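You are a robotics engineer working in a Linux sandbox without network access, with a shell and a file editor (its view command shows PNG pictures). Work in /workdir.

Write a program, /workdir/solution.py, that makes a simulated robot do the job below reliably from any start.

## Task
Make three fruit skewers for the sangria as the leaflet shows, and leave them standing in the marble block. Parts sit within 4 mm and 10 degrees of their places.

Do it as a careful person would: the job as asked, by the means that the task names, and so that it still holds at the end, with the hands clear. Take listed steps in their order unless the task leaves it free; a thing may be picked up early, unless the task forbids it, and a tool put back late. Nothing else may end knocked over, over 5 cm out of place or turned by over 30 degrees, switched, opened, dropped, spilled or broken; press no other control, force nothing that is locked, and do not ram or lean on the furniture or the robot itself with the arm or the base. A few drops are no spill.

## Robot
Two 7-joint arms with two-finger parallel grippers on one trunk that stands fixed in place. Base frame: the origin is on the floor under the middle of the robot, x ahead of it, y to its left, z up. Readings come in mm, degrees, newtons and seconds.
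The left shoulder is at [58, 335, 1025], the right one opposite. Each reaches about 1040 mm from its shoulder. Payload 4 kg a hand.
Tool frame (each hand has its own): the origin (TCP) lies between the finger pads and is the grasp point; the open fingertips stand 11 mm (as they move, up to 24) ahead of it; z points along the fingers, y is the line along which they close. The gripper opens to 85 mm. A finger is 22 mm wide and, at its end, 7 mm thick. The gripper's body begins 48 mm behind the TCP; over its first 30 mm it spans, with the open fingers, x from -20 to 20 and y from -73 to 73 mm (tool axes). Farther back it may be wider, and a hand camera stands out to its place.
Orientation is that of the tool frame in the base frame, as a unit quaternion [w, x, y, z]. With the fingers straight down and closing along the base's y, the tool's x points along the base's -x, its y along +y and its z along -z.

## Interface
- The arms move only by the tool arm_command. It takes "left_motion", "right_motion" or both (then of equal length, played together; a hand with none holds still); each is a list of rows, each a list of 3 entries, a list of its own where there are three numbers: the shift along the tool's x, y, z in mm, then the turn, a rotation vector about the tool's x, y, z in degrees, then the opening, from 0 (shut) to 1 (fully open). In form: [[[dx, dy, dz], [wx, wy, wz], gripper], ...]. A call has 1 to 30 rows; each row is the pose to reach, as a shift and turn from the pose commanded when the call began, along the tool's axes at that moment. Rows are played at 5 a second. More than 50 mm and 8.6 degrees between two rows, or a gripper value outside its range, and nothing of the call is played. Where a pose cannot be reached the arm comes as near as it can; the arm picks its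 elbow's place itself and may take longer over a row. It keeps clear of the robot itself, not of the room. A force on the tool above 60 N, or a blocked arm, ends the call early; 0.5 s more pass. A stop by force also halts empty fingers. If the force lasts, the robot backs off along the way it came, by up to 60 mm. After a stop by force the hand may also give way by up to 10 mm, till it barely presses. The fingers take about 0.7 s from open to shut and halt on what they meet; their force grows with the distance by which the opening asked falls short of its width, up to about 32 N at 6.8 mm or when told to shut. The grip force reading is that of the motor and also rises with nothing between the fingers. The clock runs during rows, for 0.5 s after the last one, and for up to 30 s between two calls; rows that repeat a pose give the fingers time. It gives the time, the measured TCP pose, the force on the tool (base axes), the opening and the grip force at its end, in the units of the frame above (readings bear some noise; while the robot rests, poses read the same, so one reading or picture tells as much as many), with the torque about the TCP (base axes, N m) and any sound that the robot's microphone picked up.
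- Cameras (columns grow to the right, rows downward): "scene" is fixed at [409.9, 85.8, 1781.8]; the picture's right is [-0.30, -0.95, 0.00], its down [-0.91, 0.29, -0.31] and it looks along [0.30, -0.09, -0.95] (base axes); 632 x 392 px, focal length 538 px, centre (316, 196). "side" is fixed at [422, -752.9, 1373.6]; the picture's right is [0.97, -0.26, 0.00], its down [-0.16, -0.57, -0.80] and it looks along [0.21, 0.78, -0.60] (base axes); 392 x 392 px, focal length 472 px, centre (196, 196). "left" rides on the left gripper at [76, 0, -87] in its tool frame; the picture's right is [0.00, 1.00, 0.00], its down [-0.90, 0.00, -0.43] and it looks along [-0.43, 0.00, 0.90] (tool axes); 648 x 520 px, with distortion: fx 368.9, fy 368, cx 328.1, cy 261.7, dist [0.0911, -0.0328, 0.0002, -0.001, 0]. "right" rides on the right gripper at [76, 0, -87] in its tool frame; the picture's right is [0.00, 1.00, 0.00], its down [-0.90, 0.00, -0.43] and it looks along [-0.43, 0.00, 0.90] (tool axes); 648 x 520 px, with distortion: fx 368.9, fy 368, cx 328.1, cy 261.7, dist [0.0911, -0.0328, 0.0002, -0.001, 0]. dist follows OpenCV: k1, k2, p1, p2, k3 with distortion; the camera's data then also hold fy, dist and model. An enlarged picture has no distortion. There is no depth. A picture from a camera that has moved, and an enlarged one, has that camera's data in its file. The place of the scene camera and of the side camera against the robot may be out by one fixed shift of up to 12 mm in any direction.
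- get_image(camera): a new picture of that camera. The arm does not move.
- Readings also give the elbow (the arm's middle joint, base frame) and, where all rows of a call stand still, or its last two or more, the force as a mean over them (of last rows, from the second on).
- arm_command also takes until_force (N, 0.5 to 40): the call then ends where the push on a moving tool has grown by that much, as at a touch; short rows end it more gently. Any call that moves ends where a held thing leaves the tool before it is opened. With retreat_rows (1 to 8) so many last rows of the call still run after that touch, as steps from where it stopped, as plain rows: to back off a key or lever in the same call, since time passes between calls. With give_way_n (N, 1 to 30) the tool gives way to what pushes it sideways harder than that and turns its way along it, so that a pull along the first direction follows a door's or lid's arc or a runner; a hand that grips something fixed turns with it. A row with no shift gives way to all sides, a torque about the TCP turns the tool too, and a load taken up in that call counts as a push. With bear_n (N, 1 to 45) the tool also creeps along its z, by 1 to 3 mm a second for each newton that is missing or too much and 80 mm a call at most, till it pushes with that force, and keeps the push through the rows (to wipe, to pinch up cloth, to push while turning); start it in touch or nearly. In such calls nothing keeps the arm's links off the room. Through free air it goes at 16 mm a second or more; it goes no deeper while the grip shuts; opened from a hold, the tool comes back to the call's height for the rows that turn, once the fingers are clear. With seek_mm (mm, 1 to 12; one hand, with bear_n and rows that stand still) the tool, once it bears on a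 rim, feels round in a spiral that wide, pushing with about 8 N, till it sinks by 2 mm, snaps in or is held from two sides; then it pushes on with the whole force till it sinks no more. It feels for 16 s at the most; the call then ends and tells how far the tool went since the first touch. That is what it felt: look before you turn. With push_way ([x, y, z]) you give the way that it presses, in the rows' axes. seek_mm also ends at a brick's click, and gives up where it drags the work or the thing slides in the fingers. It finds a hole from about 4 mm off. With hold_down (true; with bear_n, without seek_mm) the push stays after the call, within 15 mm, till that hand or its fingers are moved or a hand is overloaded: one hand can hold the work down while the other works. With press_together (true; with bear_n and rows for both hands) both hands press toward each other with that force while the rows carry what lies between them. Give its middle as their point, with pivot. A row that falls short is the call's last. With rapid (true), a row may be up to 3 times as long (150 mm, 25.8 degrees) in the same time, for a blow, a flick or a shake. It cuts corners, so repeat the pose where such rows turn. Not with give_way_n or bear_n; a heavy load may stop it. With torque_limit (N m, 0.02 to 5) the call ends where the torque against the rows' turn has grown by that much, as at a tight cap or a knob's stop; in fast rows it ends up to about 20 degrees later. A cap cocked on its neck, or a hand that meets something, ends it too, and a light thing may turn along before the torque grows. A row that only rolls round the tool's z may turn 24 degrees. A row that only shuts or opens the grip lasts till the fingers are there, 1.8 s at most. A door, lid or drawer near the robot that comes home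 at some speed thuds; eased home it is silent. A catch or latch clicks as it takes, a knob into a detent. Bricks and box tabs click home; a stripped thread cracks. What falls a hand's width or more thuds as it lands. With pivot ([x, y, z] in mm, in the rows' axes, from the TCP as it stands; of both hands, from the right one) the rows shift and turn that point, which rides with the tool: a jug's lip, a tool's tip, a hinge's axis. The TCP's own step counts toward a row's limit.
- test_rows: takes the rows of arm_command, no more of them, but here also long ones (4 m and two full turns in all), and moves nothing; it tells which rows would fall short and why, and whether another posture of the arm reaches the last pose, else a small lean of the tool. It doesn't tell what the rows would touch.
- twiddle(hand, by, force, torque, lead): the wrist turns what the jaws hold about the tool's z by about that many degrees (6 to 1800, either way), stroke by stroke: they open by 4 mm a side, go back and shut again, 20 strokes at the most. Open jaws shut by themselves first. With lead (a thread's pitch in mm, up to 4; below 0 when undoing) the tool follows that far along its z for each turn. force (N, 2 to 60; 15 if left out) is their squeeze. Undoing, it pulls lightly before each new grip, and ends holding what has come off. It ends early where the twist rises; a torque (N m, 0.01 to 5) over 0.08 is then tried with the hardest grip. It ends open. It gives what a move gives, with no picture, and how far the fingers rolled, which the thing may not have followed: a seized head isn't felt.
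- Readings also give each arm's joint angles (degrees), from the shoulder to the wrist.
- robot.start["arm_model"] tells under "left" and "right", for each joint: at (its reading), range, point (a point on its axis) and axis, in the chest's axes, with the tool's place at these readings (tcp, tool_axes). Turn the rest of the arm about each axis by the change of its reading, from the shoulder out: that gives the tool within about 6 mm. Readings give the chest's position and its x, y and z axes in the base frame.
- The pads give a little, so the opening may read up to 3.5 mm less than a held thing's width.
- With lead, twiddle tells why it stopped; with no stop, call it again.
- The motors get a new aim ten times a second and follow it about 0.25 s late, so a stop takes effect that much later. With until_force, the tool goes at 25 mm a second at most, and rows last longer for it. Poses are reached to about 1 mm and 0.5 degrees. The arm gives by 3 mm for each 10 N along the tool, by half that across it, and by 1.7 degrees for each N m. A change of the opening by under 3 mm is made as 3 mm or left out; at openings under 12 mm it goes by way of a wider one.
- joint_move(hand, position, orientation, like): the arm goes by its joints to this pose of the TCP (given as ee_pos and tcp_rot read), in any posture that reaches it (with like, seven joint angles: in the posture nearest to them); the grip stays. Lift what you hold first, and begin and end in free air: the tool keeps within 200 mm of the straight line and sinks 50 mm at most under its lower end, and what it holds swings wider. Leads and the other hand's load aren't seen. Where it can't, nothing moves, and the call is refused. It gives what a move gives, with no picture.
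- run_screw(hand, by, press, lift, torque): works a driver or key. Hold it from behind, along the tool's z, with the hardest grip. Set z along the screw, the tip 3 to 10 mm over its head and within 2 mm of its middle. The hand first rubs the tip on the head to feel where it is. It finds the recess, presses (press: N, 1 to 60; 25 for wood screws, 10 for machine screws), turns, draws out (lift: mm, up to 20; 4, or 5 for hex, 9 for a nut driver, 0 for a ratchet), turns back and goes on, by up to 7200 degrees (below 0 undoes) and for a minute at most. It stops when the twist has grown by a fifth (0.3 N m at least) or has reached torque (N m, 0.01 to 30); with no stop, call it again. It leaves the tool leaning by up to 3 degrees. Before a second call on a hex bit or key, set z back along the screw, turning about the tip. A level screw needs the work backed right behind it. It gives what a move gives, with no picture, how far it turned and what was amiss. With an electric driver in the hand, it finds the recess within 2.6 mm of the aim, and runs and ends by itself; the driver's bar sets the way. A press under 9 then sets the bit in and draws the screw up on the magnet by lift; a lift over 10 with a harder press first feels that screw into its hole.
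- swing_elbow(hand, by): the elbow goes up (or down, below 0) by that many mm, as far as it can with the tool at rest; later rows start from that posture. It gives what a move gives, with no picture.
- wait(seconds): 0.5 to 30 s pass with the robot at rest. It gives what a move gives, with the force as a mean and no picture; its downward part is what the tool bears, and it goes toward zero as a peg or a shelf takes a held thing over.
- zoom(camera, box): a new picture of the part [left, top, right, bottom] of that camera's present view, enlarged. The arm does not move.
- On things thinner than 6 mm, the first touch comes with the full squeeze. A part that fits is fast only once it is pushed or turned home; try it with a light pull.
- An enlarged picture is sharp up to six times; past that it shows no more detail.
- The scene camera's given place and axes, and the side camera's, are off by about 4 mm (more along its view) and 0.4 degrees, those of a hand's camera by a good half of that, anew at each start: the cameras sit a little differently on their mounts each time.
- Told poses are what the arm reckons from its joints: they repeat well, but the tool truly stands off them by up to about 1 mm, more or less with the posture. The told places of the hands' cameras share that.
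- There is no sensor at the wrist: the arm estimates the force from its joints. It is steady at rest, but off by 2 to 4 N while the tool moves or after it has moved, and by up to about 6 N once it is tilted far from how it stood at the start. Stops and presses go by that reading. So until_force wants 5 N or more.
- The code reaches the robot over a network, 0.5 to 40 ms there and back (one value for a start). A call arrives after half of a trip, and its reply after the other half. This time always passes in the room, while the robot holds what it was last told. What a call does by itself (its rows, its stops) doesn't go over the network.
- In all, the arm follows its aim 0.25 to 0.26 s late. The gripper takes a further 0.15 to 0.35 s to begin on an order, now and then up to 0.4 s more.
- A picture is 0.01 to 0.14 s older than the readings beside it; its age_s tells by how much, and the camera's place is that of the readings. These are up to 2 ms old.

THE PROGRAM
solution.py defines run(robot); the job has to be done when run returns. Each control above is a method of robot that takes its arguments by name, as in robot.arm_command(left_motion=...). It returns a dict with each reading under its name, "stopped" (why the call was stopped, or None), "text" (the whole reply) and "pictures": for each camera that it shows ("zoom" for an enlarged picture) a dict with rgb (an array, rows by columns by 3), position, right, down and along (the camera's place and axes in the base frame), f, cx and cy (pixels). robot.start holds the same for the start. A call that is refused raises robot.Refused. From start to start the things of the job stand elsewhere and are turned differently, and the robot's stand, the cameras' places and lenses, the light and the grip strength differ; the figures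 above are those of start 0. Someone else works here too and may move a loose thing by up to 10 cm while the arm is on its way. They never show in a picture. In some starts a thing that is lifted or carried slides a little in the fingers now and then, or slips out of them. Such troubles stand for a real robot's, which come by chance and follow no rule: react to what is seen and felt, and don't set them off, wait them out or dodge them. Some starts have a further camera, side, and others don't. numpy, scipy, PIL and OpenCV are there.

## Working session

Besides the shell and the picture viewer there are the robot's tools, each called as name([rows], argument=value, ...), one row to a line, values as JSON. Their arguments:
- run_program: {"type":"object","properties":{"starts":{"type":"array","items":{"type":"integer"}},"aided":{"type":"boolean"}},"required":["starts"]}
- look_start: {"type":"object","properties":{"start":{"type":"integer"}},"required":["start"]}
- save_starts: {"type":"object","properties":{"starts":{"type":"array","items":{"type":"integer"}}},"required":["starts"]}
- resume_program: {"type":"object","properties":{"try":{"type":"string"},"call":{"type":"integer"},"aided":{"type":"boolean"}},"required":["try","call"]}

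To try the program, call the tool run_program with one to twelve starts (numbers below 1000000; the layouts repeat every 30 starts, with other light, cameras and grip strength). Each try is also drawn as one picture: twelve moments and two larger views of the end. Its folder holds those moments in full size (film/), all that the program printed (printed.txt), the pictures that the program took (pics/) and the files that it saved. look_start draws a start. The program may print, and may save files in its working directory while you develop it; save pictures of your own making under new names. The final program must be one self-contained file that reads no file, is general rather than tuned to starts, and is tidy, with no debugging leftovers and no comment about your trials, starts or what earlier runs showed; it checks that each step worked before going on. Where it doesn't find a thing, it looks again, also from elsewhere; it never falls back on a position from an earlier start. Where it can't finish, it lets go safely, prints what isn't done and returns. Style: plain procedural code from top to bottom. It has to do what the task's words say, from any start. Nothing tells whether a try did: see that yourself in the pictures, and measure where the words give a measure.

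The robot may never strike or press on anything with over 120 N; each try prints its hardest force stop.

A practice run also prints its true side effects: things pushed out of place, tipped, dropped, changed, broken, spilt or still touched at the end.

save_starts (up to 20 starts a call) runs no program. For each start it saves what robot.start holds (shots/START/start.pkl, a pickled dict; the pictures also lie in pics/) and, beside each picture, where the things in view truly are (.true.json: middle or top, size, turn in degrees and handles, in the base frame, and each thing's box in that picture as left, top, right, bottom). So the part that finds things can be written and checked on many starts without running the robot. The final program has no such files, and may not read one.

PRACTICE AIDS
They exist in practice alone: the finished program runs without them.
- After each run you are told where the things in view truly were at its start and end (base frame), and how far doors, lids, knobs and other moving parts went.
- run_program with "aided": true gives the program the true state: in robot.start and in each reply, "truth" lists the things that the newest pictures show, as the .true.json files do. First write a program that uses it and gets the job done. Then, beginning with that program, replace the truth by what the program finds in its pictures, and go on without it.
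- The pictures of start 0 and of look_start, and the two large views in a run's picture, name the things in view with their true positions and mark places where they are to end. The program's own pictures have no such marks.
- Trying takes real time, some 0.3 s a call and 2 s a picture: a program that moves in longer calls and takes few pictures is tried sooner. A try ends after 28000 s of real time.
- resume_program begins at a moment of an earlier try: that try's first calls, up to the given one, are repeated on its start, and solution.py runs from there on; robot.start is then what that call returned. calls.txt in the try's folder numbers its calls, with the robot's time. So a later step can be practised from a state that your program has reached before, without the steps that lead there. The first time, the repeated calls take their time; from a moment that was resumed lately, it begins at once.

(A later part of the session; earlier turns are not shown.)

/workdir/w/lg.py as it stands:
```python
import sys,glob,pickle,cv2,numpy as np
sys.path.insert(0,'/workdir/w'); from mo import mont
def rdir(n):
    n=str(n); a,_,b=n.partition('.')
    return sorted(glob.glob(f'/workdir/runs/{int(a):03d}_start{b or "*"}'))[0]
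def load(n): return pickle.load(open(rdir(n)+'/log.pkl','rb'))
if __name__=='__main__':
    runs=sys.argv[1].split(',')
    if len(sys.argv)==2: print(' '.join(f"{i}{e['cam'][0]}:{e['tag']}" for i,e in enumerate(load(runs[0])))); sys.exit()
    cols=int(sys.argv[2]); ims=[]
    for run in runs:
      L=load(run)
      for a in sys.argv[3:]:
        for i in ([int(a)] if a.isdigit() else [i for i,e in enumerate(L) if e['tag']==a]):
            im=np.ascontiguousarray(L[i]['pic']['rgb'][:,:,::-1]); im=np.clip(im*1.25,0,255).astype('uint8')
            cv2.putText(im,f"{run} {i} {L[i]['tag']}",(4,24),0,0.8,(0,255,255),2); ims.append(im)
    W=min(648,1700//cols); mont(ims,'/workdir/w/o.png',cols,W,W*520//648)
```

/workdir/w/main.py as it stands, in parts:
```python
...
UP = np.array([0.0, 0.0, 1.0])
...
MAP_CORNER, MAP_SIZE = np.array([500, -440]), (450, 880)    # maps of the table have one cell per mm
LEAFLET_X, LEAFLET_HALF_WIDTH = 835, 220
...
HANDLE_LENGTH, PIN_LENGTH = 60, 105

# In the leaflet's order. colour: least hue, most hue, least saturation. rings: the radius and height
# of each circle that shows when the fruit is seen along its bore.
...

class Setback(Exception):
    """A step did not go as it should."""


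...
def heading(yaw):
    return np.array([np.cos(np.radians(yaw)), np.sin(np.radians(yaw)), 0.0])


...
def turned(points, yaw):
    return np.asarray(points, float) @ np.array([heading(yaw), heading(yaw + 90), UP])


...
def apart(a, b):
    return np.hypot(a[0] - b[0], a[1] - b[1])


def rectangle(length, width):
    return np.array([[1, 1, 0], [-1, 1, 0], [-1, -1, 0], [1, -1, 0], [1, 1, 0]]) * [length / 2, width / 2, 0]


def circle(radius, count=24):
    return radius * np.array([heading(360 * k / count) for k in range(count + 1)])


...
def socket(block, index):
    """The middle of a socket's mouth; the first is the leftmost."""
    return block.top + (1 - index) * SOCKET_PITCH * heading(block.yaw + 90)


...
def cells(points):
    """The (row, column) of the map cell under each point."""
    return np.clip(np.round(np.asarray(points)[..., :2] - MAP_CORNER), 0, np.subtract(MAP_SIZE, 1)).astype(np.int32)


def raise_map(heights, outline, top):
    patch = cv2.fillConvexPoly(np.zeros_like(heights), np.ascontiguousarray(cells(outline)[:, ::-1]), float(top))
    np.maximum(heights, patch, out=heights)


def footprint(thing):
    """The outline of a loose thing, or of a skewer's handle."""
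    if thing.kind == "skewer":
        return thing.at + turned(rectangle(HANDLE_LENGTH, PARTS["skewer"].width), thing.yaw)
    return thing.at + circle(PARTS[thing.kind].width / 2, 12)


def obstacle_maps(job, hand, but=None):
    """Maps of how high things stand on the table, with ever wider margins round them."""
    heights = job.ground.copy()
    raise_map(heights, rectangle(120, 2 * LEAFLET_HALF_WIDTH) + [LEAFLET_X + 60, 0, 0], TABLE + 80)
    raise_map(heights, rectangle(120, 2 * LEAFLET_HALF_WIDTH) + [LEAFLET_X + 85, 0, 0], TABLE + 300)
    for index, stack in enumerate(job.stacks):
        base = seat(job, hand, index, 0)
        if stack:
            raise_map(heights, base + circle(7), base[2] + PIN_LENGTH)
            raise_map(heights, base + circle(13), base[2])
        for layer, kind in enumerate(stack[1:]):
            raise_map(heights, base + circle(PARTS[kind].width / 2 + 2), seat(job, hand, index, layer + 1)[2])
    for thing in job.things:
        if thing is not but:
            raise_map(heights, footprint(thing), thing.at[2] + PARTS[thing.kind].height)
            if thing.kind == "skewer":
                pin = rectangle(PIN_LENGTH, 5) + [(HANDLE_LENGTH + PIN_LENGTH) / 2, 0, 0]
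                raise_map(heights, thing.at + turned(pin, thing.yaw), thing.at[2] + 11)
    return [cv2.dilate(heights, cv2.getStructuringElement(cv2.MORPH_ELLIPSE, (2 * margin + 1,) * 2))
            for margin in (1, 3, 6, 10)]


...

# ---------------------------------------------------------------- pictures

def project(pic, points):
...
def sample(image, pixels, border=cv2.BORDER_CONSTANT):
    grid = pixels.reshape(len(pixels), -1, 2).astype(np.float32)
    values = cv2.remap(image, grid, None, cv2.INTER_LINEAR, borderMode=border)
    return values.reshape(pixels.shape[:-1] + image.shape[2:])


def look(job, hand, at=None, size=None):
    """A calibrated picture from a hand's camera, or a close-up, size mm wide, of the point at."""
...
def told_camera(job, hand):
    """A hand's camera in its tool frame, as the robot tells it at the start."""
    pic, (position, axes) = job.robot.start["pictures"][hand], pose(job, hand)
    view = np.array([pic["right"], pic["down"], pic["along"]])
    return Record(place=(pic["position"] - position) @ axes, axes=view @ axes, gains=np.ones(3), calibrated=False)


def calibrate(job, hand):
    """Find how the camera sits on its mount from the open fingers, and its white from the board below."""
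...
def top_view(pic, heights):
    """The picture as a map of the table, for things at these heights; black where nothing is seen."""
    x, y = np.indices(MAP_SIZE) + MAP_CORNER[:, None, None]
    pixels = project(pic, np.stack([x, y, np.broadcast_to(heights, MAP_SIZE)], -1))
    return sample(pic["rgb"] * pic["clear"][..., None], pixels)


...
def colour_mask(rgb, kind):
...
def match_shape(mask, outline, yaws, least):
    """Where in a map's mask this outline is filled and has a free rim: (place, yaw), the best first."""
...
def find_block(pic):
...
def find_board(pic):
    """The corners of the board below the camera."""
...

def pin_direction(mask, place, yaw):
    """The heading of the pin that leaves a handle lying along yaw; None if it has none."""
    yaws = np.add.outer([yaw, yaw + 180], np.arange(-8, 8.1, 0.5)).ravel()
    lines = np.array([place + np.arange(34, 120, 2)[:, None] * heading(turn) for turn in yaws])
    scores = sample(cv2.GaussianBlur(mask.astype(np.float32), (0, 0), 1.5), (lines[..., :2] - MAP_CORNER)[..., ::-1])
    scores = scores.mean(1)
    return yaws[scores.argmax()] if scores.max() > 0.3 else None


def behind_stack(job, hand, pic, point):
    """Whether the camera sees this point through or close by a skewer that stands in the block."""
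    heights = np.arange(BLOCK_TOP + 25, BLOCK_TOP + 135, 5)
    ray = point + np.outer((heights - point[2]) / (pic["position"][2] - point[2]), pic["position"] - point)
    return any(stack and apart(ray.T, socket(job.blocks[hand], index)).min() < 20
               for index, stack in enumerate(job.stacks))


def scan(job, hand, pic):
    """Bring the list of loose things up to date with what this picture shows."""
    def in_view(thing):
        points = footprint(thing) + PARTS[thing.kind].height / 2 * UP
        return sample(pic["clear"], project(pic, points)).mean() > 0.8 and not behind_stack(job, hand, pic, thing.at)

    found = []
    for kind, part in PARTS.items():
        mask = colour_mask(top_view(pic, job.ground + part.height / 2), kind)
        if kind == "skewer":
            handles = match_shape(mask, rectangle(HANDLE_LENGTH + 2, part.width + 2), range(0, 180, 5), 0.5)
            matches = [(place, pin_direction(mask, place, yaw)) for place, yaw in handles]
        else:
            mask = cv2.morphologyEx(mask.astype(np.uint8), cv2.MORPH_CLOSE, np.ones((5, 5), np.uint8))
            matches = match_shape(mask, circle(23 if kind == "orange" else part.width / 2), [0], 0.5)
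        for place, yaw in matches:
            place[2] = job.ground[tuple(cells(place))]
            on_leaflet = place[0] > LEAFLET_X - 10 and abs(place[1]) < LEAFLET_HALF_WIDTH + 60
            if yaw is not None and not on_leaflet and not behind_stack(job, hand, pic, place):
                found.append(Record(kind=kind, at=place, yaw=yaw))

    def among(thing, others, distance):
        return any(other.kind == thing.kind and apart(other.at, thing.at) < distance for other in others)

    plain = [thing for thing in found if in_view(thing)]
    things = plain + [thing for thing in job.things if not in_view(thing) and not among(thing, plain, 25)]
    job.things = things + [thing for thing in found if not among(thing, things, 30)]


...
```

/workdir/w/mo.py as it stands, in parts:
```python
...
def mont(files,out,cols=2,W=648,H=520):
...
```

```bash
cd /workdir; cat > w/v.py <<'E'
"""v.py RUN.START [from to] : trace"""
import sys; sys.path.insert(0,'/workdir/w')
from lg import *
from scipy.spatial.transform import Rotation
np.set_printoptions(suppress=True,precision=1,linewidth=220)
def tp(r,h):
    w,x,y,z=r[h+'_tcp_rot']; return np.array(r[h+'_ee_pos']),Rotation.from_quat([x,y,z,w]).as_matrix()
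def yt(R): return np.degrees(np.arctan2([R[0,1],R[2,0]],[-R[1,1],-R[2,2]]))
def short(o):
    if isinstance(o,np.ndarray): return str(o)
    if isinstance(o,(float,np.floating)): return f'{o:.2f}'
    if isinstance(o,(tuple,list)): return '('+', '.join(short(x) for x in o)+')'
    if isinstance(o,dict): return '{'+', '.join(k+':'+short(v) for k,v in o.items())+'}'
    if hasattr(o,'__dict__'): return short(vars(o))
    return str(o)
def rgb(p): return cv2.imdecode(p['rgb'],1) if p['rgb'].ndim<3 else p['rgb']
def trace(L,a=0,b=10**9,only=None):
    n=0
    for e in L:
        if e['t']=='call': n=e['n']
        if not a<=n<=b: continue
        if e['t']=='call':
            if only: continue
            r=e['r']; st='/'.join(x for x in e['stack'] if x not in('g','command','add_part','call'))
            if e['name'] in('get_image','zoom'): print(n,st,e['name'],e['kw'].get('camera')); continue
            h='left' if 'left_motion' in e['kw'] or e['kw'].get('hand')=='left' else 'right'
            t,R=tp(r,h); rows=e['kw'].get(h+'_motion',[])
            print(n,f"{r['time']:.0f}s",st,h[0],len(rows),t,yt(R),'op',r[h+'_opening'],'F',np.array(r[h+'_ft_force']),r['stopped'] or '')
        elif e['t']=='fn':
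            if only and e['name'] not in only: continue
            print('   ',n,e['name'],'<',e['by'],short(e['args']),'->',short(e['out']),short(e['load']) if e['load'] else '', short({h:(c.place,c.gains*100) for h,c in e['cams'].items()}) if e.get('cams') else '')
        elif e['t']=='refused': print('REFUSED',e['name'],e['why'])
if __name__=='__main__':
    L=load(sys.argv[1]); a=int(sys.argv[2]) if len(sys.argv)>2 else 0; b=int(sys.argv[3]) if len(sys.argv)>3 else 10**9
    trace(L,a,b,sys.argv[4].split(',') if len(sys.argv)>4 else None)
E
cat > w/p.py <<'E'
"""p.py cols RUN.START:call ... : montage"""
from v import *
cols=int(sys.argv[1]); ims=[]; cache={}
for a in sys.argv[2:]:
    run,ns=a.split(':')
    if run not in cache: cache={run:load(run)}
    for n in ns.split(','):
        e=[e for e in cache[run] if e['t']=='call' and e['n']==int(n)][0]
        p=list(e['r']['pictures'].values())[0]; im=np.clip(rgb(p)[:,:,::-1]*1.25,0,255).astype('uint8').copy()
        cv2.putText(im,f"{run}:{n}",(4,24),0,0.8,(0,255,255),2); ims.append(im)
W=min(648,1500//cols); mont(ims,'/workdir/w/o.png',cols,W,W*520//648)
E
python3 w/v.py 9.2 0 60; ls -la runs/009_start2 | head -20; df -h /workdir | tail -1
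```

```text
1 4s park/travel/move r 19 [ 559.4 -330.3 1000.6] [39.8 20.1] op 85.3 F [-0.7  0.9  2.3] 
2 10s survey/travel/move l 27 [ 630.1  275.3 1000.4] [ 0.1 25.5] op 85.3 F [ 0.3 -1.   2.2] 
3 survey/calibrate/look get_image left
    3 fit_edges < calibrate ((0, 0, 0), (7, 7, 12)) -> ([-2.6 -0.3 -4.2], 0.80)  
    3 calibrate < survey (left) -> None  {left:([ 78.3  -2.1 -90.4], [ 99.1  98.2 102.8]), right:([ 76.3  -0.1 -87.2], [100. 100. 100.])}
4 survey/look get_image left
5 13s survey/travel/move l 9 [640.   -0.4 960.4] [ 0.1 25.3] op 85.3 F [0.8 0.8 0.2] 
6 survey/look get_image left
    6 fit_edges < fit_block ((759.00, -11.00, 778.00, 0.00), (10, 10, 8, 3)) -> ([761.3 -10.5 777.1  -0.9], 0.97)  
    6 fit_block < find_block () -> {top:[761.3 -10.5 777.1], yaw:-0.90}  
7 17s survey/use/park/travel/move l 9 [560.5 329.1 999.8] [-40.2  20. ] op 85.3 F [-0.5 -0.2  0.3] 
8 19s survey/travel/move r 8 [ 630.4 -274.3  999.9] [-0.2 25.5] op 85.3 F [0.3 1.2 1.3] 
9 survey/calibrate/look get_image right
    9 fit_edges < calibrate ((0, 0, 0), (7, 7, 12)) -> ([-0.9  2.   1.5], 0.75)  
    9 calibrate < survey (right) -> None  {left:([ 78.3  -2.1 -90.4], [ 99.1  98.2 102.8]), right:([ 73.9  -1.  -86.6], [ 96.8  98.6 105. ])}
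10 survey/look get_image right
11 22s survey/travel/move r 9 [639.1  -0.  960.3] [ 0.3 25.5] op 85.3 F [ 0.2 -1.7  0.2] 
12 survey/look get_image right
    12 fit_edges < fit_block ((760.00, -10.00, 778.00, 0.00), (10, 10, 8, 3)) -> ([762.6  -9.2 778.4  -0.5], 0.98)  
    12 fit_block < find_block () -> {top:[762.6  -9.2 778.4], yaw:-0.52}  
13 30s pick/reach_for/travel/move r 17 [690.3  40.4 821.9] [-94.5 -22.1] op 29.6 F [ 1.2 -1.3  0.4] 
14 pick/reach_for/look_again/look get_image right
    14 look_again < reach_for () -> {kind:skewer, at:[692.  73. 740.], yaw:266.50}  
15 32s pick/reach_for/travel/move r 3 [690.6  51.3 821. ] [-93.7 -22. ] op 29.6 F [0.2 0.1 1.8] 
16 pick/reach_for/look_again/look get_image right
    16 look_again < reach_for () -> {kind:skewer, at:[638.   1. 740.], yaw:97.50}  
17 37s pick/reach_for/use/park/travel/move r 19 [ 560.6 -329.7 1001.2] [39.9 19.8] op 29.6 F [-0.3  0.3  1.6] 
18 43s pick/reach_for/travel/move l 22 [636.   23.3 822.5] [ 97.4 -21.9] op 29.9 F [ 2.5 -1.5  1.3] 
19 pick/reach_for/look_again/look get_image left
    19 look_again < reach_for () -> {kind:skewer, at:[671. -16. 740.], yaw:266.50}  
20 48s pick/reach_for/use/park/travel/move l 20 [559.4 330.5 998.7] [-39.8  20.3] op 29.9 F [-1.1 -1.   1.5] 
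21 53s pick/reach_for/travel/move r 21 [667.8 -37.  821.8] [-93.3 -21.9] op 29.6 F [ 2.2 -0.3  0.8] 
22 pick/reach_for/look_again/look get_image right
    22 look_again < reach_for () -> {kind:skewer, at:[674. -13. 740.], yaw:265.50}  
23 55s pick/reach_for/move r 1 [672.8 -34.6 811.3] [-94.5 -22.3] op 29.6 F [1.5 0.4 3.5] 
24 57s pick/reach_for/lower/move r 8 [674.7 -34.2 779.8] [-94.5 -22.2] op 29.9 F [ 2.8 -0.4  4.9] 
    24 lower < reach_for (right, [672.3 -34.8 774.3]) -> 779.80  
25 58s pick/reach_for/lower/move r 12 [672.4 -35.3 775.4] [-94.5 -22. ] op 29.6 F [ 2.9 -0.4  3.1] stopped in row 1 (right hand): the force on the tool changed by as much as was asked; the commanded pose now lies on the row's line, as far along as the tool got
26 59s pick/reach_for/lower/move r 10 [672.6 -35.  775.4] [-94.5 -22.2] op 29.6 F [0.2 0.2 3.4] stopped in row 6 (right hand): the force on the tool changed by as much as was asked; the commanded pose now lies on the row's line, as far along as the tool got
    26 lower < reach_for (right, [672.3 -34.8 757.3], 770.28) -> 775.40  
27 60s pick/reach_for/move r 3 [671.5 -34.9 830. ] [-94.6 -21.7] op 29.6 F [ 1.  -0.9  0.6] 
28 62s pick/reach_for/travel/move r 3 [672.2 -34.6 820.4] [-94.6 -21.9] op 29.6 F [0.  0.3 1.6] 
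29 pick/reach_for/look_again/look get_image right
    29 look_again < reach_for () -> {kind:skewer, at:[674. -13. 740.], yaw:265.50}  
30 63s pick/reach_for/move r 1 [672.3 -34.5 811.4] [-94.2 -22.3] op 29.6 F [2.2 1.5 1. ] 
31 65s pick/reach_for/lower/move r 8 [672.  -35.9 775.1] [-94.7 -22.2] op 29.6 F [ 0.3 -0.6  2. ] 
    31 lower < reach_for (right, [672.3 -34.8 774.3]) -> 775.10  
32 67s pick/reach_for/lower/move r 9 [675.4 -34.7 775.4] [-94.6 -22.2] op 29.6 F [ 0.5 -0.6  2.6] stopped in row 5 (right hand): the force on the tool changed by as much as was asked; the commanded pose now lies on the row's line, as far along as the tool got
33 69s pick/reach_for/lower/move r 10 [676.2 -34.7 774.9] [-94.6 -22.1] op 29.6 F [0.7 0.1 2.3] stopped in row 6 (right hand): the force on the tool changed by as much as was asked; the commanded pose now lies on the row's line, as far along as the tool got
    33 lower < reach_for (right, [672.3 -34.8 757.3], 770.28) -> 774.90  
34 70s pick/reach_for/move r 3 [674.3 -34.9 829.2] [-94.7 -21.8] op 29.6 F [0.7 0.3 1. ] 
35 71s pick/reach_for/travel/move r 3 [673.3 -35.  821.2] [-94.2 -22.1] op 29.6 F [ 0.7 -0.5  1.4] 
36 pick/reach_for/look_again/look get_image right
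    36 look_again < reach_for () -> {kind:skewer, at:[674. -13. 740.], yaw:265.00}  
37 72s pick/reach_for/move r 1 [672.1 -34.7 811.8] [-95.1 -21.9] op 29.6 F [ 1.5 -0.7  0.8] 
38 75s pick/reach_for/lower/move r 8 [672.4 -34.4 775.4] [-95.1 -22. ] op 29.6 F [1.6 0.2 2.6] 
    38 lower < reach_for (right, [672.1 -34.8 774.3]) -> 775.40  
39 76s pick/reach_for/lower/move r 10 [672.9 -34.3 775.3] [-95.1 -22. ] op 29.6 F [ 0.7 -0.2  3.2] stopped in row 5 (right hand): the force on the tool changed by as much as was asked; the commanded pose now lies on the row's line, as far along as the tool got
40 78s pick/reach_for/lower/move r 10 [673.5 -34.3 775. ] [-95.1 -22.4] op 29.6 F [-0.3 -0.1  1.1] stopped in row 6 (right hand): the force on the tool changed by as much as was asked; the commanded pose now lies on the row's line, as far along as the tool got
    40 lower < reach_for (right, [672.1 -34.8 757.3], 770.28) -> 775.00  
41 79s pick/reach_for/move r 3 [672.  -33.6 829.7] [-95.2 -21.9] op 29.6 F [ 0.9 -0.9  1.1] 
42 84s pick/reach_for/use/park/travel/move r 19 [ 561.4 -331.3 1000.8] [40.2 20.1] op 29.6 F [0.8 0.6 2.9] 
43 87s pick/reach_for/travel/move l 13 [668.8 -25.4 823.1] [-94.2  -9.4] op 29.9 F [1.1 2.1 0.9] 
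44 pick/reach_for/look_again/look get_image left
    44 look_again < reach_for () -> {kind:skewer, at:[673. -16. 740.], yaw:265.50}  
45 89s pick/reach_for/move l 1 [668.7 -28.8 817.1] [-94.7  -9.4] op 29.9 F [0.9 1.2 1.3] 
46 92s pick/reach_for/lower/move l 9 [669.4 -33.3 774.7] [-94.6 -10. ] op 29.9 F [ 1.9 -1.2  1.8] stopped in row 9 (left hand): the force on the tool changed by as much as was asked; the commanded pose now lies on the row's line, as far along as the tool got
47 93s pick/reach_for/lower/move l 1 [669.9 -33.5 774.6] [-94.7 -10. ] op 29.9 F [ 1.4 -0.8  3.2] 
    47 lower < reach_for (left, [671.6 -34.2 773.9]) -> 774.60  
48 94s pick/reach_for/lower/move l 9 [669.5 -33.5 774.5] [-94.7  -9.9] op 29.9 F [ 1.2 -2.   5.4] 
49 96s recover/move l 5 [668.1 -31.8 805.1] [-94.8  -9.8] op 29.9 F [ 2.7  0.4 -2.1] 
50 98s recover/move l 3 [666.6 -30.3 823.3] [-94.7  -9.4] op 29.9 F [ 0.  -0.7 -1.3] 
51 99s recover/move l 2 [664.4 -29.3 841.3] [-94.7  -9.4] op 29.9 F [ 0.6 -0.9 -1.3] 
52 100s recover/move l 1 [662.8 -27.6 859.7] [-94.8  -9.2] op 29.9 F [ 1.8  0.  -0.8] 
53 105s in_place/travel/move l 17 [658.7  67.7 857.2] [-0.9 54.3] op 29.9 F [ 1.2 -1.3  2.9] 
54 in_place/look get_image left
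    54 in_place < add_part (skewer, 0) -> False  
55 107s survey/set_opening l 2 [659.1  67.6 857.4] [-1.1 54.4] op 84.7 F [ 2.  -1.1  2.5] 
56 110s survey/travel/move l 9 [629.4 276.3 999.7] [ 0.3 25.7] op 84.7 F [ 2.4 -1.   0.4] 
57 survey/look get_image left
58 113s survey/travel/move l 9 [639.2  -0.3 958.3] [ 0.2 25.5] op 84.7 F [ 2.1 -0.4  0.8] 
59 survey/look get_image left
    59 fit_edges < fit_block ((759.00, -11.00, 778.00, 0.00), (10, 10, 8, 3)) -> ([761.5 -10.4 777.3  -0.9], 0.97)  
    59 fit_block < find_block () -> {top:[761.5 -10.4 777.3], yaw:-0.85}  
60 116s survey/use/park/travel/move l 9 [ 561.8  330.2 1000.2] [-40.1  20. ] op 84.7 F [ 1.7 -2.7  0.9] 
total 138152
drwxr-xr-x  4 agent agent      4096 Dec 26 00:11 .
drwxr-xr-x 15 agent agent      4096 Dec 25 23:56 ..
-rw-r--r--  1 agent agent     21949 Jan  1  1970 calls.txt
drwxr-xr-x  2 agent agent      4096 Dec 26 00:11 film
-rw-r--r--  1 agent agent   1574682 Jan  1  1970 film.png
-rw-r--r--  1 agent agent 139783058 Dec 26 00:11 log.pkl
drwxr-xr-x  2 agent agent     20480 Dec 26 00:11 pics
-rw-r--r--  1 agent agent      1593 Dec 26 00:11 printed.txt
-rw-r--r--  1 agent agent     44258 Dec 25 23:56 solution.py
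/dev/vda        252G  2.2G   80G   3% /
```

```bash
cd /workdir/w; python3 p.py 3 9.2:6,14,16,19,22,44
```

```text
(no output)
```

View /workdir/w/o.png

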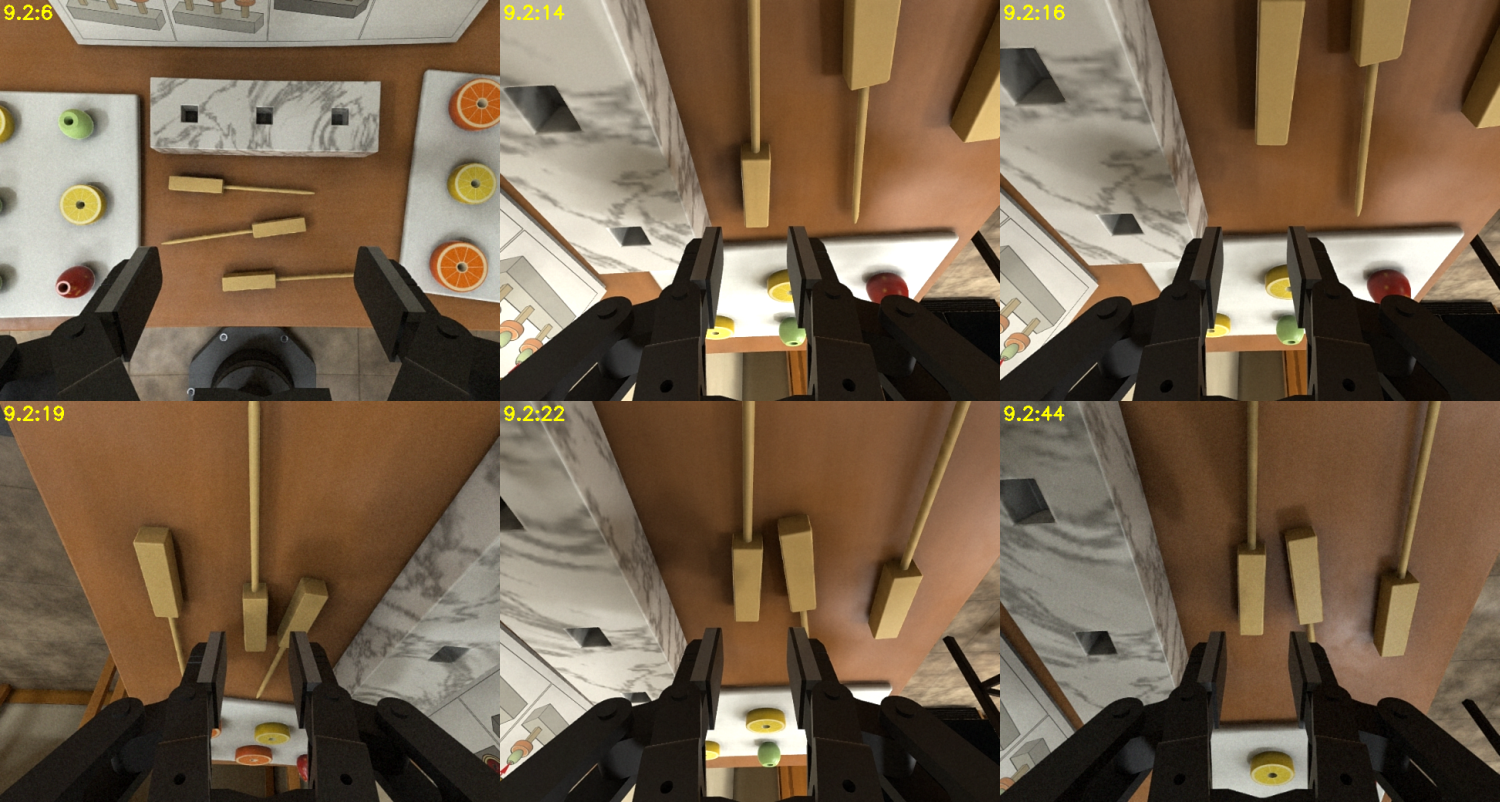

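```bash
cd /workdir/w; python3 v.py 9.2 60 400 lower,look_again | head -70; grep -n "tilt\|press\|until" e4.py | head -30
```

```text
    68 look_again < reach_for () -> {kind:skewer, at:[581.  13. 740.], yaw:274.00}  
    70 look_again < reach_for () -> {kind:skewer, at:[581.  13. 740.], yaw:274.00}  
    72 lower < reach_for (right, [582.5  -8.8 774.3]) -> 773.90  
    73 lower < reach_for (right, [582.5  -8.8 757.3], 770.28) -> 766.30  
    75 look_again < reach_for () -> {kind:skewer, at:[580.  20. 740.], yaw:274.00}  
    78 look_again < reach_for () -> {kind:skewer, at:[580.  12. 740.], yaw:274.50}  
    80 look_again < reach_for () -> {kind:skewer, at:[580.  12. 740.], yaw:274.50}  
    82 lower < reach_for (right, [581.7  -9.8 774.3]) -> 774.10  
    83 lower < reach_for (right, [581.7  -9.8 757.3], 770.28) -> 766.30  
    85 look_again < reach_for () -> {kind:skewer, at:[580.  21. 740.], yaw:274.00}  
    88 look_again < reach_for () -> {kind:skewer, at:[581.  12. 740.], yaw:274.00}  
    90 look_again < reach_for () -> {kind:skewer, at:[581.  13. 740.], yaw:274.00}  
    92 lower < reach_for (right, [582.5  -8.8 774.3]) -> 773.80  
    93 lower < reach_for (right, [582.5  -8.8 757.3], 770.28) -> 766.30  
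    95 look_again < reach_for () -> {kind:skewer, at:[580.  21. 740.], yaw:274.00}  
    98 look_again < reach_for () -> {kind:skewer, at:[581.  12. 740.], yaw:274.00}  
    100 look_again < reach_for () -> {kind:skewer, at:[581.  13. 740.], yaw:273.50}  
    102 lower < reach_for (right, [582.3  -8.9 774.3]) -> 774.30  
    103 lower < reach_for (right, [582.3  -8.9 757.3], 770.28) -> 766.40  
    105 look_again < reach_for () -> {kind:skewer, at:[580.  20. 740.], yaw:274.00}  
    108 look_again < reach_for () -> {kind:skewer, at:[581.  12. 740.], yaw:274.00}  
    110 look_again < reach_for () -> {kind:skewer, at:[580.  12. 740.], yaw:274.50}  
    112 lower < reach_for (right, [581.7  -9.8 774.3]) -> 774.10  
    113 lower < reach_for (right, [581.7  -9.8 757.3], 770.28) -> 766.40  
    115 look_again < reach_for () -> {kind:skewer, at:[580.  20. 740.], yaw:274.00}  
    133 look_again < reach_for () -> {kind:skewer, at:[581.  13. 740.], yaw:274.00}  
    135 look_again < reach_for () -> {kind:skewer, at:[580.  12. 740.], yaw:275.00}  
    137 lower < reach_for (right, [581.9  -9.8 774.3]) -> 774.40  
    138 lower < reach_for (right, [581.9  -9.8 757.3], 770.28) -> 766.50  
    140 look_again < reach_for () -> {kind:skewer, at:[580.  21. 740.], yaw:274.00}  
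    143 look_again < reach_for () -> {kind:skewer, at:[580.  12. 740.], yaw:275.00}  
    145 look_again < reach_for () -> {kind:skewer, at:[580.  12. 740.], yaw:274.50}  
    147 lower < reach_for (right, [581.7  -9.8 774.3]) -> 773.70  
    148 lower < reach_for (right, [581.7  -9.8 757.3], 770.28) -> 766.30  
    150 look_again < reach_for () -> {kind:skewer, at:[580.  21. 740.], yaw:274.00}  
    153 look_again < reach_for () -> {kind:skewer, at:[581.  12. 740.], yaw:274.00}  
    155 look_again < reach_for () -> {kind:skewer, at:[581.  13. 740.], yaw:274.00}  
    157 lower < reach_for (right, [582.5  -8.8 774.3]) -> 773.80  
    158 lower < reach_for (right, [582.5  -8.8 757.3], 770.28) -> 766.40  
    160 look_again < reach_for () -> {kind:skewer, at:[580.  22. 740.], yaw:274.00}  
    163 look_again < reach_for () -> {kind:skewer, at:[580.  12. 740.], yaw:275.00}  
    165 look_again < reach_for () -> {kind:skewer, at:[581.  13. 740.], yaw:274.00}  
    167 lower < reach_for (right, [582.5  -8.8 774.3]) -> 773.70  
    168 lower < reach_for (right, [582.5  -8.8 757.3], 770.28) -> 766.50  
    170 look_again < reach_for () -> {kind:skewer, at:[580.  21. 740.], yaw:274.00}  
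    173 look_again < reach_for () -> {kind:skewer, at:[580.  12. 740.], yaw:274.50}  
    175 look_again < reach_for () -> {kind:skewer, at:[581.  13. 740.], yaw:274.00}  
    177 lower < reach_for (right, [582.5  -8.8 774.3]) -> 774.10  
    178 lower < reach_for (right, [582.5  -8.8 757.3], 770.28) -> 766.40  
    180 look_again < reach_for () -> {kind:skewer, at:[580.  20. 740.], yaw:274.00}  
    183 look_again < reach_for () -> {kind:skewer, at:[581.  12. 740.], yaw:274.00}  
    185 look_again < reach_for () -> {kind:skewer, at:[581.  13. 740.], yaw:274.00}  
    187 lower < reach_for (right, [582.5  -8.8 774.3]) -> 773.80  
    188 lower < reach_for (right, [582.5  -8.8 757.3], 770.28) -> 766.30  
    190 look_again < reach_for () -> {kind:skewer, at:[580.  21. 740.], yaw:274.00}  
    193 look_again < reach_for () -> {kind:skewer, at:[581.  12. 740.], yaw:274.00}  
    195 look_again < reach_for () -> {kind:skewer, at:[581.  13. 740.], yaw:274.00}  
    197 lower < reach_for (right, [582.5  -8.8 774.3]) -> 774.20  
    198 lower < reach_for (right, [582.5  -8.8 757.3], 770.28) -> 766.20  
    200 look_again < reach_for () -> {kind:skewer, at:[580.  21. 740.], yaw:274.00}  
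    203 look_again < reach_for () -> {kind:skewer, at:[580.  12. 740.], yaw:275.00}  
    205 look_again < reach_for () -> {kind:skewer, at:[581.  12. 740.], yaw:274.00}  
    207 lower < reach_for (right, [582.5  -9.8 774.3]) -> 773.80  
    208 lower < reach_for (right, [582.5  -9.8 757.3], 770.28) -> 766.40  
    210 look_again < reach_for () -> {kind:skewer, at:[580.  21. 740.], yaw:274.00}  
    213 look_again < reach_for () -> {kind:skewer, at:[581.  12. 740.], yaw:274.00}  
    215 look_again < reach_for () -> {kind:skewer, at:[580.  13. 740.], yaw:274.50}  
    217 lower < reach_for (right, [581.7  -8.8 774.3]) -> 773.50  
    218 lower < reach_for (right, [581.7  -8.8 757.3], 770.28) -> 766.40  
    220 look_again < reach_for () -> {kind:skewer, at:[580.  21. 740.], yaw:274.00}  
11:    print('   HELD',tag,name,np.round(R.T@(np.array(t['centre'])-p),1),'tilt',t['tilt'],t['centre'])
39:        go(h,P,step=10,until_force=8)
50:        r=go(h,Q-UP*22,step=4,until_force=6)
57:        go(h,S[h]['p']-hd(by)*70+UP*80,tilt=40)
75:            go(h,P,step=10,until_force=8)
87:            go(h,Q,step=5,until_force=6); inhand(h,name,'down')Exception ignored on flushing sys.stdout:
BrokenPipeError: [Errno 32] Broken pipe
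```

```bash
cd /workdir; python3 - <<'E'
s=open('w/main.py').read()
a=s.index('# In the leaflet\'s order.'); b=s.index('class Setback')
s=s[:a]+'''# In the leaflet's order. colour: least hue, most hue, least saturation. levels: the heights between
# which a part is about as wide as it gets. rings: the radius and height of each circle that shows when
# a fruit is seen along its bore.
PARTS = {
    "skewer": Record(width=16, height=16, colour=(33, 46, 0.34), levels=(1, 15)),
    "orange": Record(width=54, height=12, colour=(13, 34, 0.4), levels=(3, 11),
                     rings=[(3.45, 1), (5.7, 12), (22.5, 12)]),
    "melon": Record(width=31, height=25, colour=(62, 150, 0.16), levels=(9, 16),
                    rings=[(3.45, 1), (4.6, 25), (8.8, 25), (15.3, 13)]),
    "lemon": Record(width=44, height=12, colour=(45, 62, 0.3), levels=(3, 11),
                    rings=[(3.45, 1), (4.7, 12), (17.3, 12)]),
    "strawberry": Record(width=34, height=31, colour=(-25, 13, 0.3), levels=(8, 16),
                         rings=[(3.45, 1), (4.6, 31), (6.6, 31), (16.3, 11)]),
}


'''+s[b:]
a=s.index('def pin_direction'); b=s.index('def behind_stack')
s=s[:a]+'''def pin_direction(view, place, yaw):
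    """The heading of the pin that leaves a handle lying along yaw; None if it has none."""
    turns = np.tile(np.arange(-8, 8.1, 0.5), 2)
    yaws = yaw + turns + np.repeat([0, 180], len(turns) // 2)
    lines = np.array([place + np.arange(34, 120, 2)[:, None] * heading(turn) for turn in yaws])
    odds = np.where(view.any(axis=2), colour_mask(view, "skewer"), 0.3).astype(np.float32)
    scores = sample(cv2.GaussianBlur(odds, (0, 0), 1.5), (lines[..., :2] - MAP_CORNER)[..., ::-1]).mean(1)
    scores -= 0.002 * np.abs(turns)
    return yaws[scores.argmax()] if scores.max() > 0.25 else None


'''+s[b:]
a=s.index('def scan(job'); b=s.index('    def among(')
s=s[:a]+'''def scan(job, hand, pic):
    """Bring the list of loose things up to date with what this picture shows."""
    def in_view(thing):
        points = np.concatenate([footprint(thing, 2) + level * UP for level in PARTS[thing.kind].levels])
        return sample(pic["clear"], project(pic, points)).mean() > 0.9 and not behind_stack(job, hand, pic, thing.at)

    found = []
    for kind, part in PARTS.items():
        mask = np.all([colour_mask(top_view(pic, job.ground + level), kind) for level in part.levels], axis=0)
        if kind == "skewer":
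            view = top_view(pic, job.ground + part.height / 2)
            handles = match_shape(mask, rectangle(HANDLE_LENGTH, part.width), range(0, 180, 5), 0.5)
            matches = [(place, pin_direction(view, place, yaw)) for place, yaw in handles]
        else:
            mask = cv2.morphologyEx(mask.astype(np.uint8), cv2.MORPH_CLOSE, np.ones((5, 5), np.uint8))
            matches = match_shape(mask, circle(23 if kind == "orange" else part.width / 2), [0], 0.5)
        for place, yaw in matches:
            place[2] = job.ground[tuple(cells(place))]
            on_leaflet = place[0] > LEAFLET_X - 10 and abs(place[1]) < LEAFLET_HALF_WIDTH + 60
            if yaw is not None and not on_leaflet and not behind_stack(job, hand, pic, place):
                found.append(Record(kind=kind, at=place, yaw=yaw))

'''+s[b:]
a=s.index('def footprint(thing)'); b=s.index('def obstacle_maps')
s=s[:a]+'''def footprint(thing, margin=0):
    """The outline of a loose thing, or of a skewer's handle."""
    width = PARTS[thing.kind].width + 2 * margin
    if thing.kind == "skewer":
        return thing.at + turned(rectangle(HANDLE_LENGTH + 2 * margin, width), thing.yaw)
    return thing.at + circle(width / 2, 12)


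'''+s[b:]
open('w/main.py','w').write(s)
E
cat > w/rp.py <<'E'
"""replay helpers: build a job from a log and feed recorded pictures to main.py's functions"""
from v import *
import main as M
from types import SimpleNamespace as Record
KIND={'bamboo skewer':'skewer','orange wheel':'orange','melon ball':'melon','lemon wheel':'lemon','cored strawberry':'strawberry'}
class Fake:
    def __init__(s,start): s.start=start; s.pic=None
    def get_image(s,camera): return {'pictures':{camera:s.pic}}
    def zoom(s,camera,box): return {'pictures':{'zoom':s.pic}}
def frames(run):
    """(tag, hand, pic, last reply, truth, zoom)"""
    L=load(run)
    if 'cam' in L[0]:
        n=int(rdir(run).split('start')[1]); start=pickle.load(open(f'/workdir/shots/{n}/start.pkl','rb'))
        return start,[Record(n=i,tag=e['tag'],hand=e['cam'],pic=e['pic'],last=e['last'],truth=e['truth'],zoom=e['pic'].get('dist') is None) for i,e in enumerate(L) if e['cam'] in('left','right')]
    out=[]; last=L[0]['r']
    for e in L:
        if e['t']!='call': continue
        if e['name'] in('get_image','zoom'):
            out.append(Record(n=e['n'],tag='/'.join(x for x in e['stack'] if x not in('g','add_part','call','look')),hand=e['kw']['camera'],pic=list(e['r']['pictures'].values())[0],last=last,truth=e['r'].get('truth'),zoom=e['name']=='zoom'))
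        else: last=e['r']
    return L[0]['r'],out
def feed(job,f):
    job.reply=f.last; job.robot.pic=dict(f.pic,rgb=rgb(f.pic)); job.hand=f.hand
def pic_of(job,f):
    feed(job,f); return M.look(job,f.hand)
def setup(run):
    start,F=frames(run)
    job=Record(robot=Fake(start),reply=start,stacks=[[],[],[]],things=[],blocks={},load=None,failed=[],ground=np.full(M.MAP_SIZE,740,np.float32))
    job.cameras={h:M.told_camera(job,h) for h in M.SIDE}
    for h in M.SIDE:
        f=[f for f in F if f.hand==h and not f.zoom][0]; feed(job,f); M.calibrate(job,h)
        M.raise_map(job.ground,M.find_board(pic_of(job,f)),749)
        for f in [f for f in F if f.hand==h and not f.zoom and abs(f.last[h+'_ee_pos'][1])<5 and f.last[h+'_ee_pos'][2]>920][:1]:
            b=job.blocks[h]=M.find_block(pic_of(job,f)); M.raise_map(job.ground,b.top+M.turned(M.rectangle(72,236),b.yaw),778)
    for h in M.SIDE: job.blocks.setdefault(h,Record(top=np.array([0,0,778.]),yaw=0))
    return job,F
def truths(f):
    out=[]
    for t in f.truth:
        k=KIND.get(t['name'])
        if not k: continue
        c=np.array(t['centre'],float); y=t.get('yaw',t.get('turn',0))
        if k=='skewer' and c[2]<790: y+=180; c=c-52.5*M.heading(y)
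        out.append(Record(kind=k,at=c,yaw=y,raw=t))
    return out
E
cd w; python3 - <<'E'
from rp import *
job,F=setup('9.2'); print(F[5].truth[1])
E
```

```text
{'name': 'bamboo skewer', 'centre': [584.0, -47.0, 748.0], 'size': [16.0, 16.0, 165.0], 'yaw': 94.0, 'tilt': 90, 'foot_top_z': [740.0, 756.0]}
```

```bash
cd /workdir/w; cat > ts.py <<'E'
"""scan check: every full picture on its own; errors of detections vs truth"""
from rp import *
import time,collections
np.set_printoptions(precision=1)
def check(run,maxn=10**9,skip=1,verbose=True):
    job,F=setup(run); E=collections.defaultdict(list); seen=set()
    for f in [f for f in F if not f.zoom][:maxn:skip]:
        key=(f.hand,*np.round(np.array(f.last[f.hand+'_ee_pos'])/8))
        if key in seen: continue
        seen.add(key)
        T=truths(f)
        job.stacks=[['skewer'] if any(t.kind=='skewer' and t.at[2]>830 and M.apart(t.at,M.socket(job.blocks[f.hand],i))<8 for t in T) else [] for i in range(3)]
        if not any(k in f.tag for k in('survey','hover','look_again','middle','fingers')): continue
        pic=pic_of(job,f); job.things=[]; t0=time.time(); M.scan(job,f.hand,pic); dt=time.time()-t0
        def inview(k,at,yaw,ground):
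            th=Record(kind=k,at=np.append(at[:2],ground),yaw=yaw)
            pts=np.concatenate([M.footprint(th,2)+l*M.UP for l in M.PARTS[k].levels])
            return M.sample(pic['clear'],M.project(pic,pts)).mean()>0.9 and not M.behind_stack(job,f.hand,pic,th.at)
        for th in job.things:
            c=[t for t in T if t.kind==th.kind]; t=min(c,key=lambda t:M.apart(t.at,th.at),default=None)
            d=(th.at-t.at)[:2] if t else np.array([99,99]); dy=(th.yaw-t.yaw+180)%360-180 if t and th.kind=='skewer' else 0
            pl=inview(th.kind,th.at,th.yaw,th.at[2]); dist=np.linalg.norm(pic['position']-th.at)
            if pl: E[th.kind,dist<200].append([*d,dy])
            if np.linalg.norm(d)>(5 if pl else 15) or abs(dy)>6: print(run,f.n,f.tag,'ERR' if pl else 'err',th.kind,th.at,d,round(dy),round(dist))
        for t in T:
            if t.at[2]<790 and inview(t.kind,t.at,t.yaw,t.raw['foot_top_z'][0]) and not any(th.kind==t.kind and M.apart(th.at,t.at)<15 for th in job.things): print(run,f.n,f.tag,'MISS',t.kind,t.at,round(np.linalg.norm(pic['position']-t.at)))
    for k,v in sorted(E.items()): print('  ',k,len(v),'mean',np.mean(v,0),'std',np.std(v,0))
    print('dt',dt)
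if __name__=='__main__':
    for r in sys.argv[1].split(','): check(r,int(sys.argv[2]) if len(sys.argv)>2 else 10**9)
E
python3 ts.py 9.2 50; python3 ts.py 7.3
```

```text
9.2 3 survey/calibrate err skewer [580.   0. 740.] [-0.3 -5.4] 176 474
9.2 12 survey err orange [552. 100. 740.] [-49. 322.] 0 364
9.2 14 pick/reach_for/look_again ERR orange [697. 375. 740.] [ 96. 597.] 0 456
9.2 16 pick/reach_for/look_again err skewer [680.   7. 740.] [-19.5   7.1] 24 145
9.2 19 pick/reach_for/look_again MISS orange [ 680. -327.  755.] 475
9.2 22 pick/reach_for/look_again ERR melon [665. 352. 740.] [-2. 67.] 0 508
9.2 22 pick/reach_for/look_again ERR melon [665. 260. 749.] [ -2. -25.] 0 417
9.2 22 pick/reach_for/look_again ERR lemon [667. 182. 749.] [-1. -5.] 0 344
9.2 22 pick/reach_for/look_again MISS melon [667. 285. 761.] 438
9.2 29 pick/reach_for/look_again ERR melon [665. 354. 740.] [-2. 69.] 0 507
9.2 29 pick/reach_for/look_again err melon [666. 262. 749.] [ -1. -23.] 0 416
9.2 29 pick/reach_for/look_again MISS melon [667. 285. 761.] 435
9.2 68 pick/reach_for/look_again err orange [577. 439. 740.] [-24. 661.] 0 573
9.2 75 pick/reach_for/look_again ERR strawberry [582. 238. 749.] [-3. 47.] 0 355
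9.2 75 pick/reach_for/look_again err skewer [638. -26. 740.] [0.5 1.2] -9 126
9.2 75 pick/reach_for/look_again err strawberry [584. 163. 749.] [ -1. -28.] 0 282
9.2 78 pick/reach_for/look_again ERR orange [575. 439. 740.] [-26. 661.] 0 558
   ('lemon', np.False_) 16 mean [ 0.  -0.5  0. ] std [1.1 1.4 0. ]
   ('melon', np.False_) 19 mean [-0.4  6.2  0. ] std [ 0.9 22.   0. ]
   ('orange', np.False_) 8 mean [  9.4 158.2   0. ] std [ 33.9 272.3   0. ]
   ('skewer', np.False_) 20 mean [ 0.3 -0.1  0.2] std [0.9 1.1 0.4]
   ('skewer', np.True_) 16 mean [0.6 0.4 0.3] std [0.4 1.  0.3]
   ('strawberry', np.False_) 8 mean [-0.6  5.5  0. ] std [ 1.1 15.7  0. ]
dt 0.794722318649292
Still running in the background as job /tmp/bash_jobs.1000/0b9322f2970c (pid 2444).
```

```bash
cd /workdir/w; cat /tmp/bash_jobs.1000/0b9322f2970c/stdout | tail -5; top -bn1 | head -12; kill -- -$(cat /tmp/bash_jobs.1000/0b9322f2970c/pid)
```

```text
   ('orange', np.False_) 8 mean [  9.4 158.2   0. ] std [ 33.9 272.3   0. ]
   ('skewer', np.False_) 20 mean [ 0.3 -0.1  0.2] std [0.9 1.1 0.4]
   ('skewer', np.True_) 16 mean [0.6 0.4 0.3] std [0.4 1.  0.3]
   ('strawberry', np.False_) 8 mean [-0.6  5.5  0. ] std [ 1.1 15.7  0. ]
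dt 0.794722318649292
top - 00:24:58 up  1:21,  0 users,  load average: 1.00, 0.90, 0.58
Tasks: 82 total, 2 running, 80 sleep, 0 d-sleep, 0 stopped, 0 zombie
%Cpu(s): 50.0 us,  0.0 sy,  0.0 ni, 47.5 id,  0.0 wa,  0.0 hi,  0.0 si,  2.5 st 
MiB Mem :   3984.7 total,   1649.9 free,   2409.9 used,     97.9 buff/cache     
MiB Swap:      0.0 total,      0.0 free,      0.0 used.   1574.9 avail Mem 

  PID USER      PR  NI    VIRT    RES    SHR S  %CPU  %MEM     TIME+ COMMAND
 2451 agent     20   0 2724300   2.1g  49748 R  93.7  54.9   9:28.16 python3.13
    1 root      10 -10   65576  13544  10132 S   0.0   0.3   0:14.57 process_a+
    2 root      20   0       0      0      0 S   0.0   0.0   0:00.00 kthreadd
    3 root      20   0       0      0      0 S   0.0   0.0   0:00.00 pool_work+
    4 root       0 -20       0      0      0 I   0.0   0.0   0:00.00 kworker/R+
```

```bash
cd /workdir/w; timeout 60 python3 -X faulthandler - <<'E'
import faulthandler; faulthandler.dump_traceback_later(40)
from ts import *
check('7.3',30)
E
```

```text
Timeout (0:00:40)!
Thread 0x00007f38f0eda780 (most recent call first):
  <invalid frame>
```

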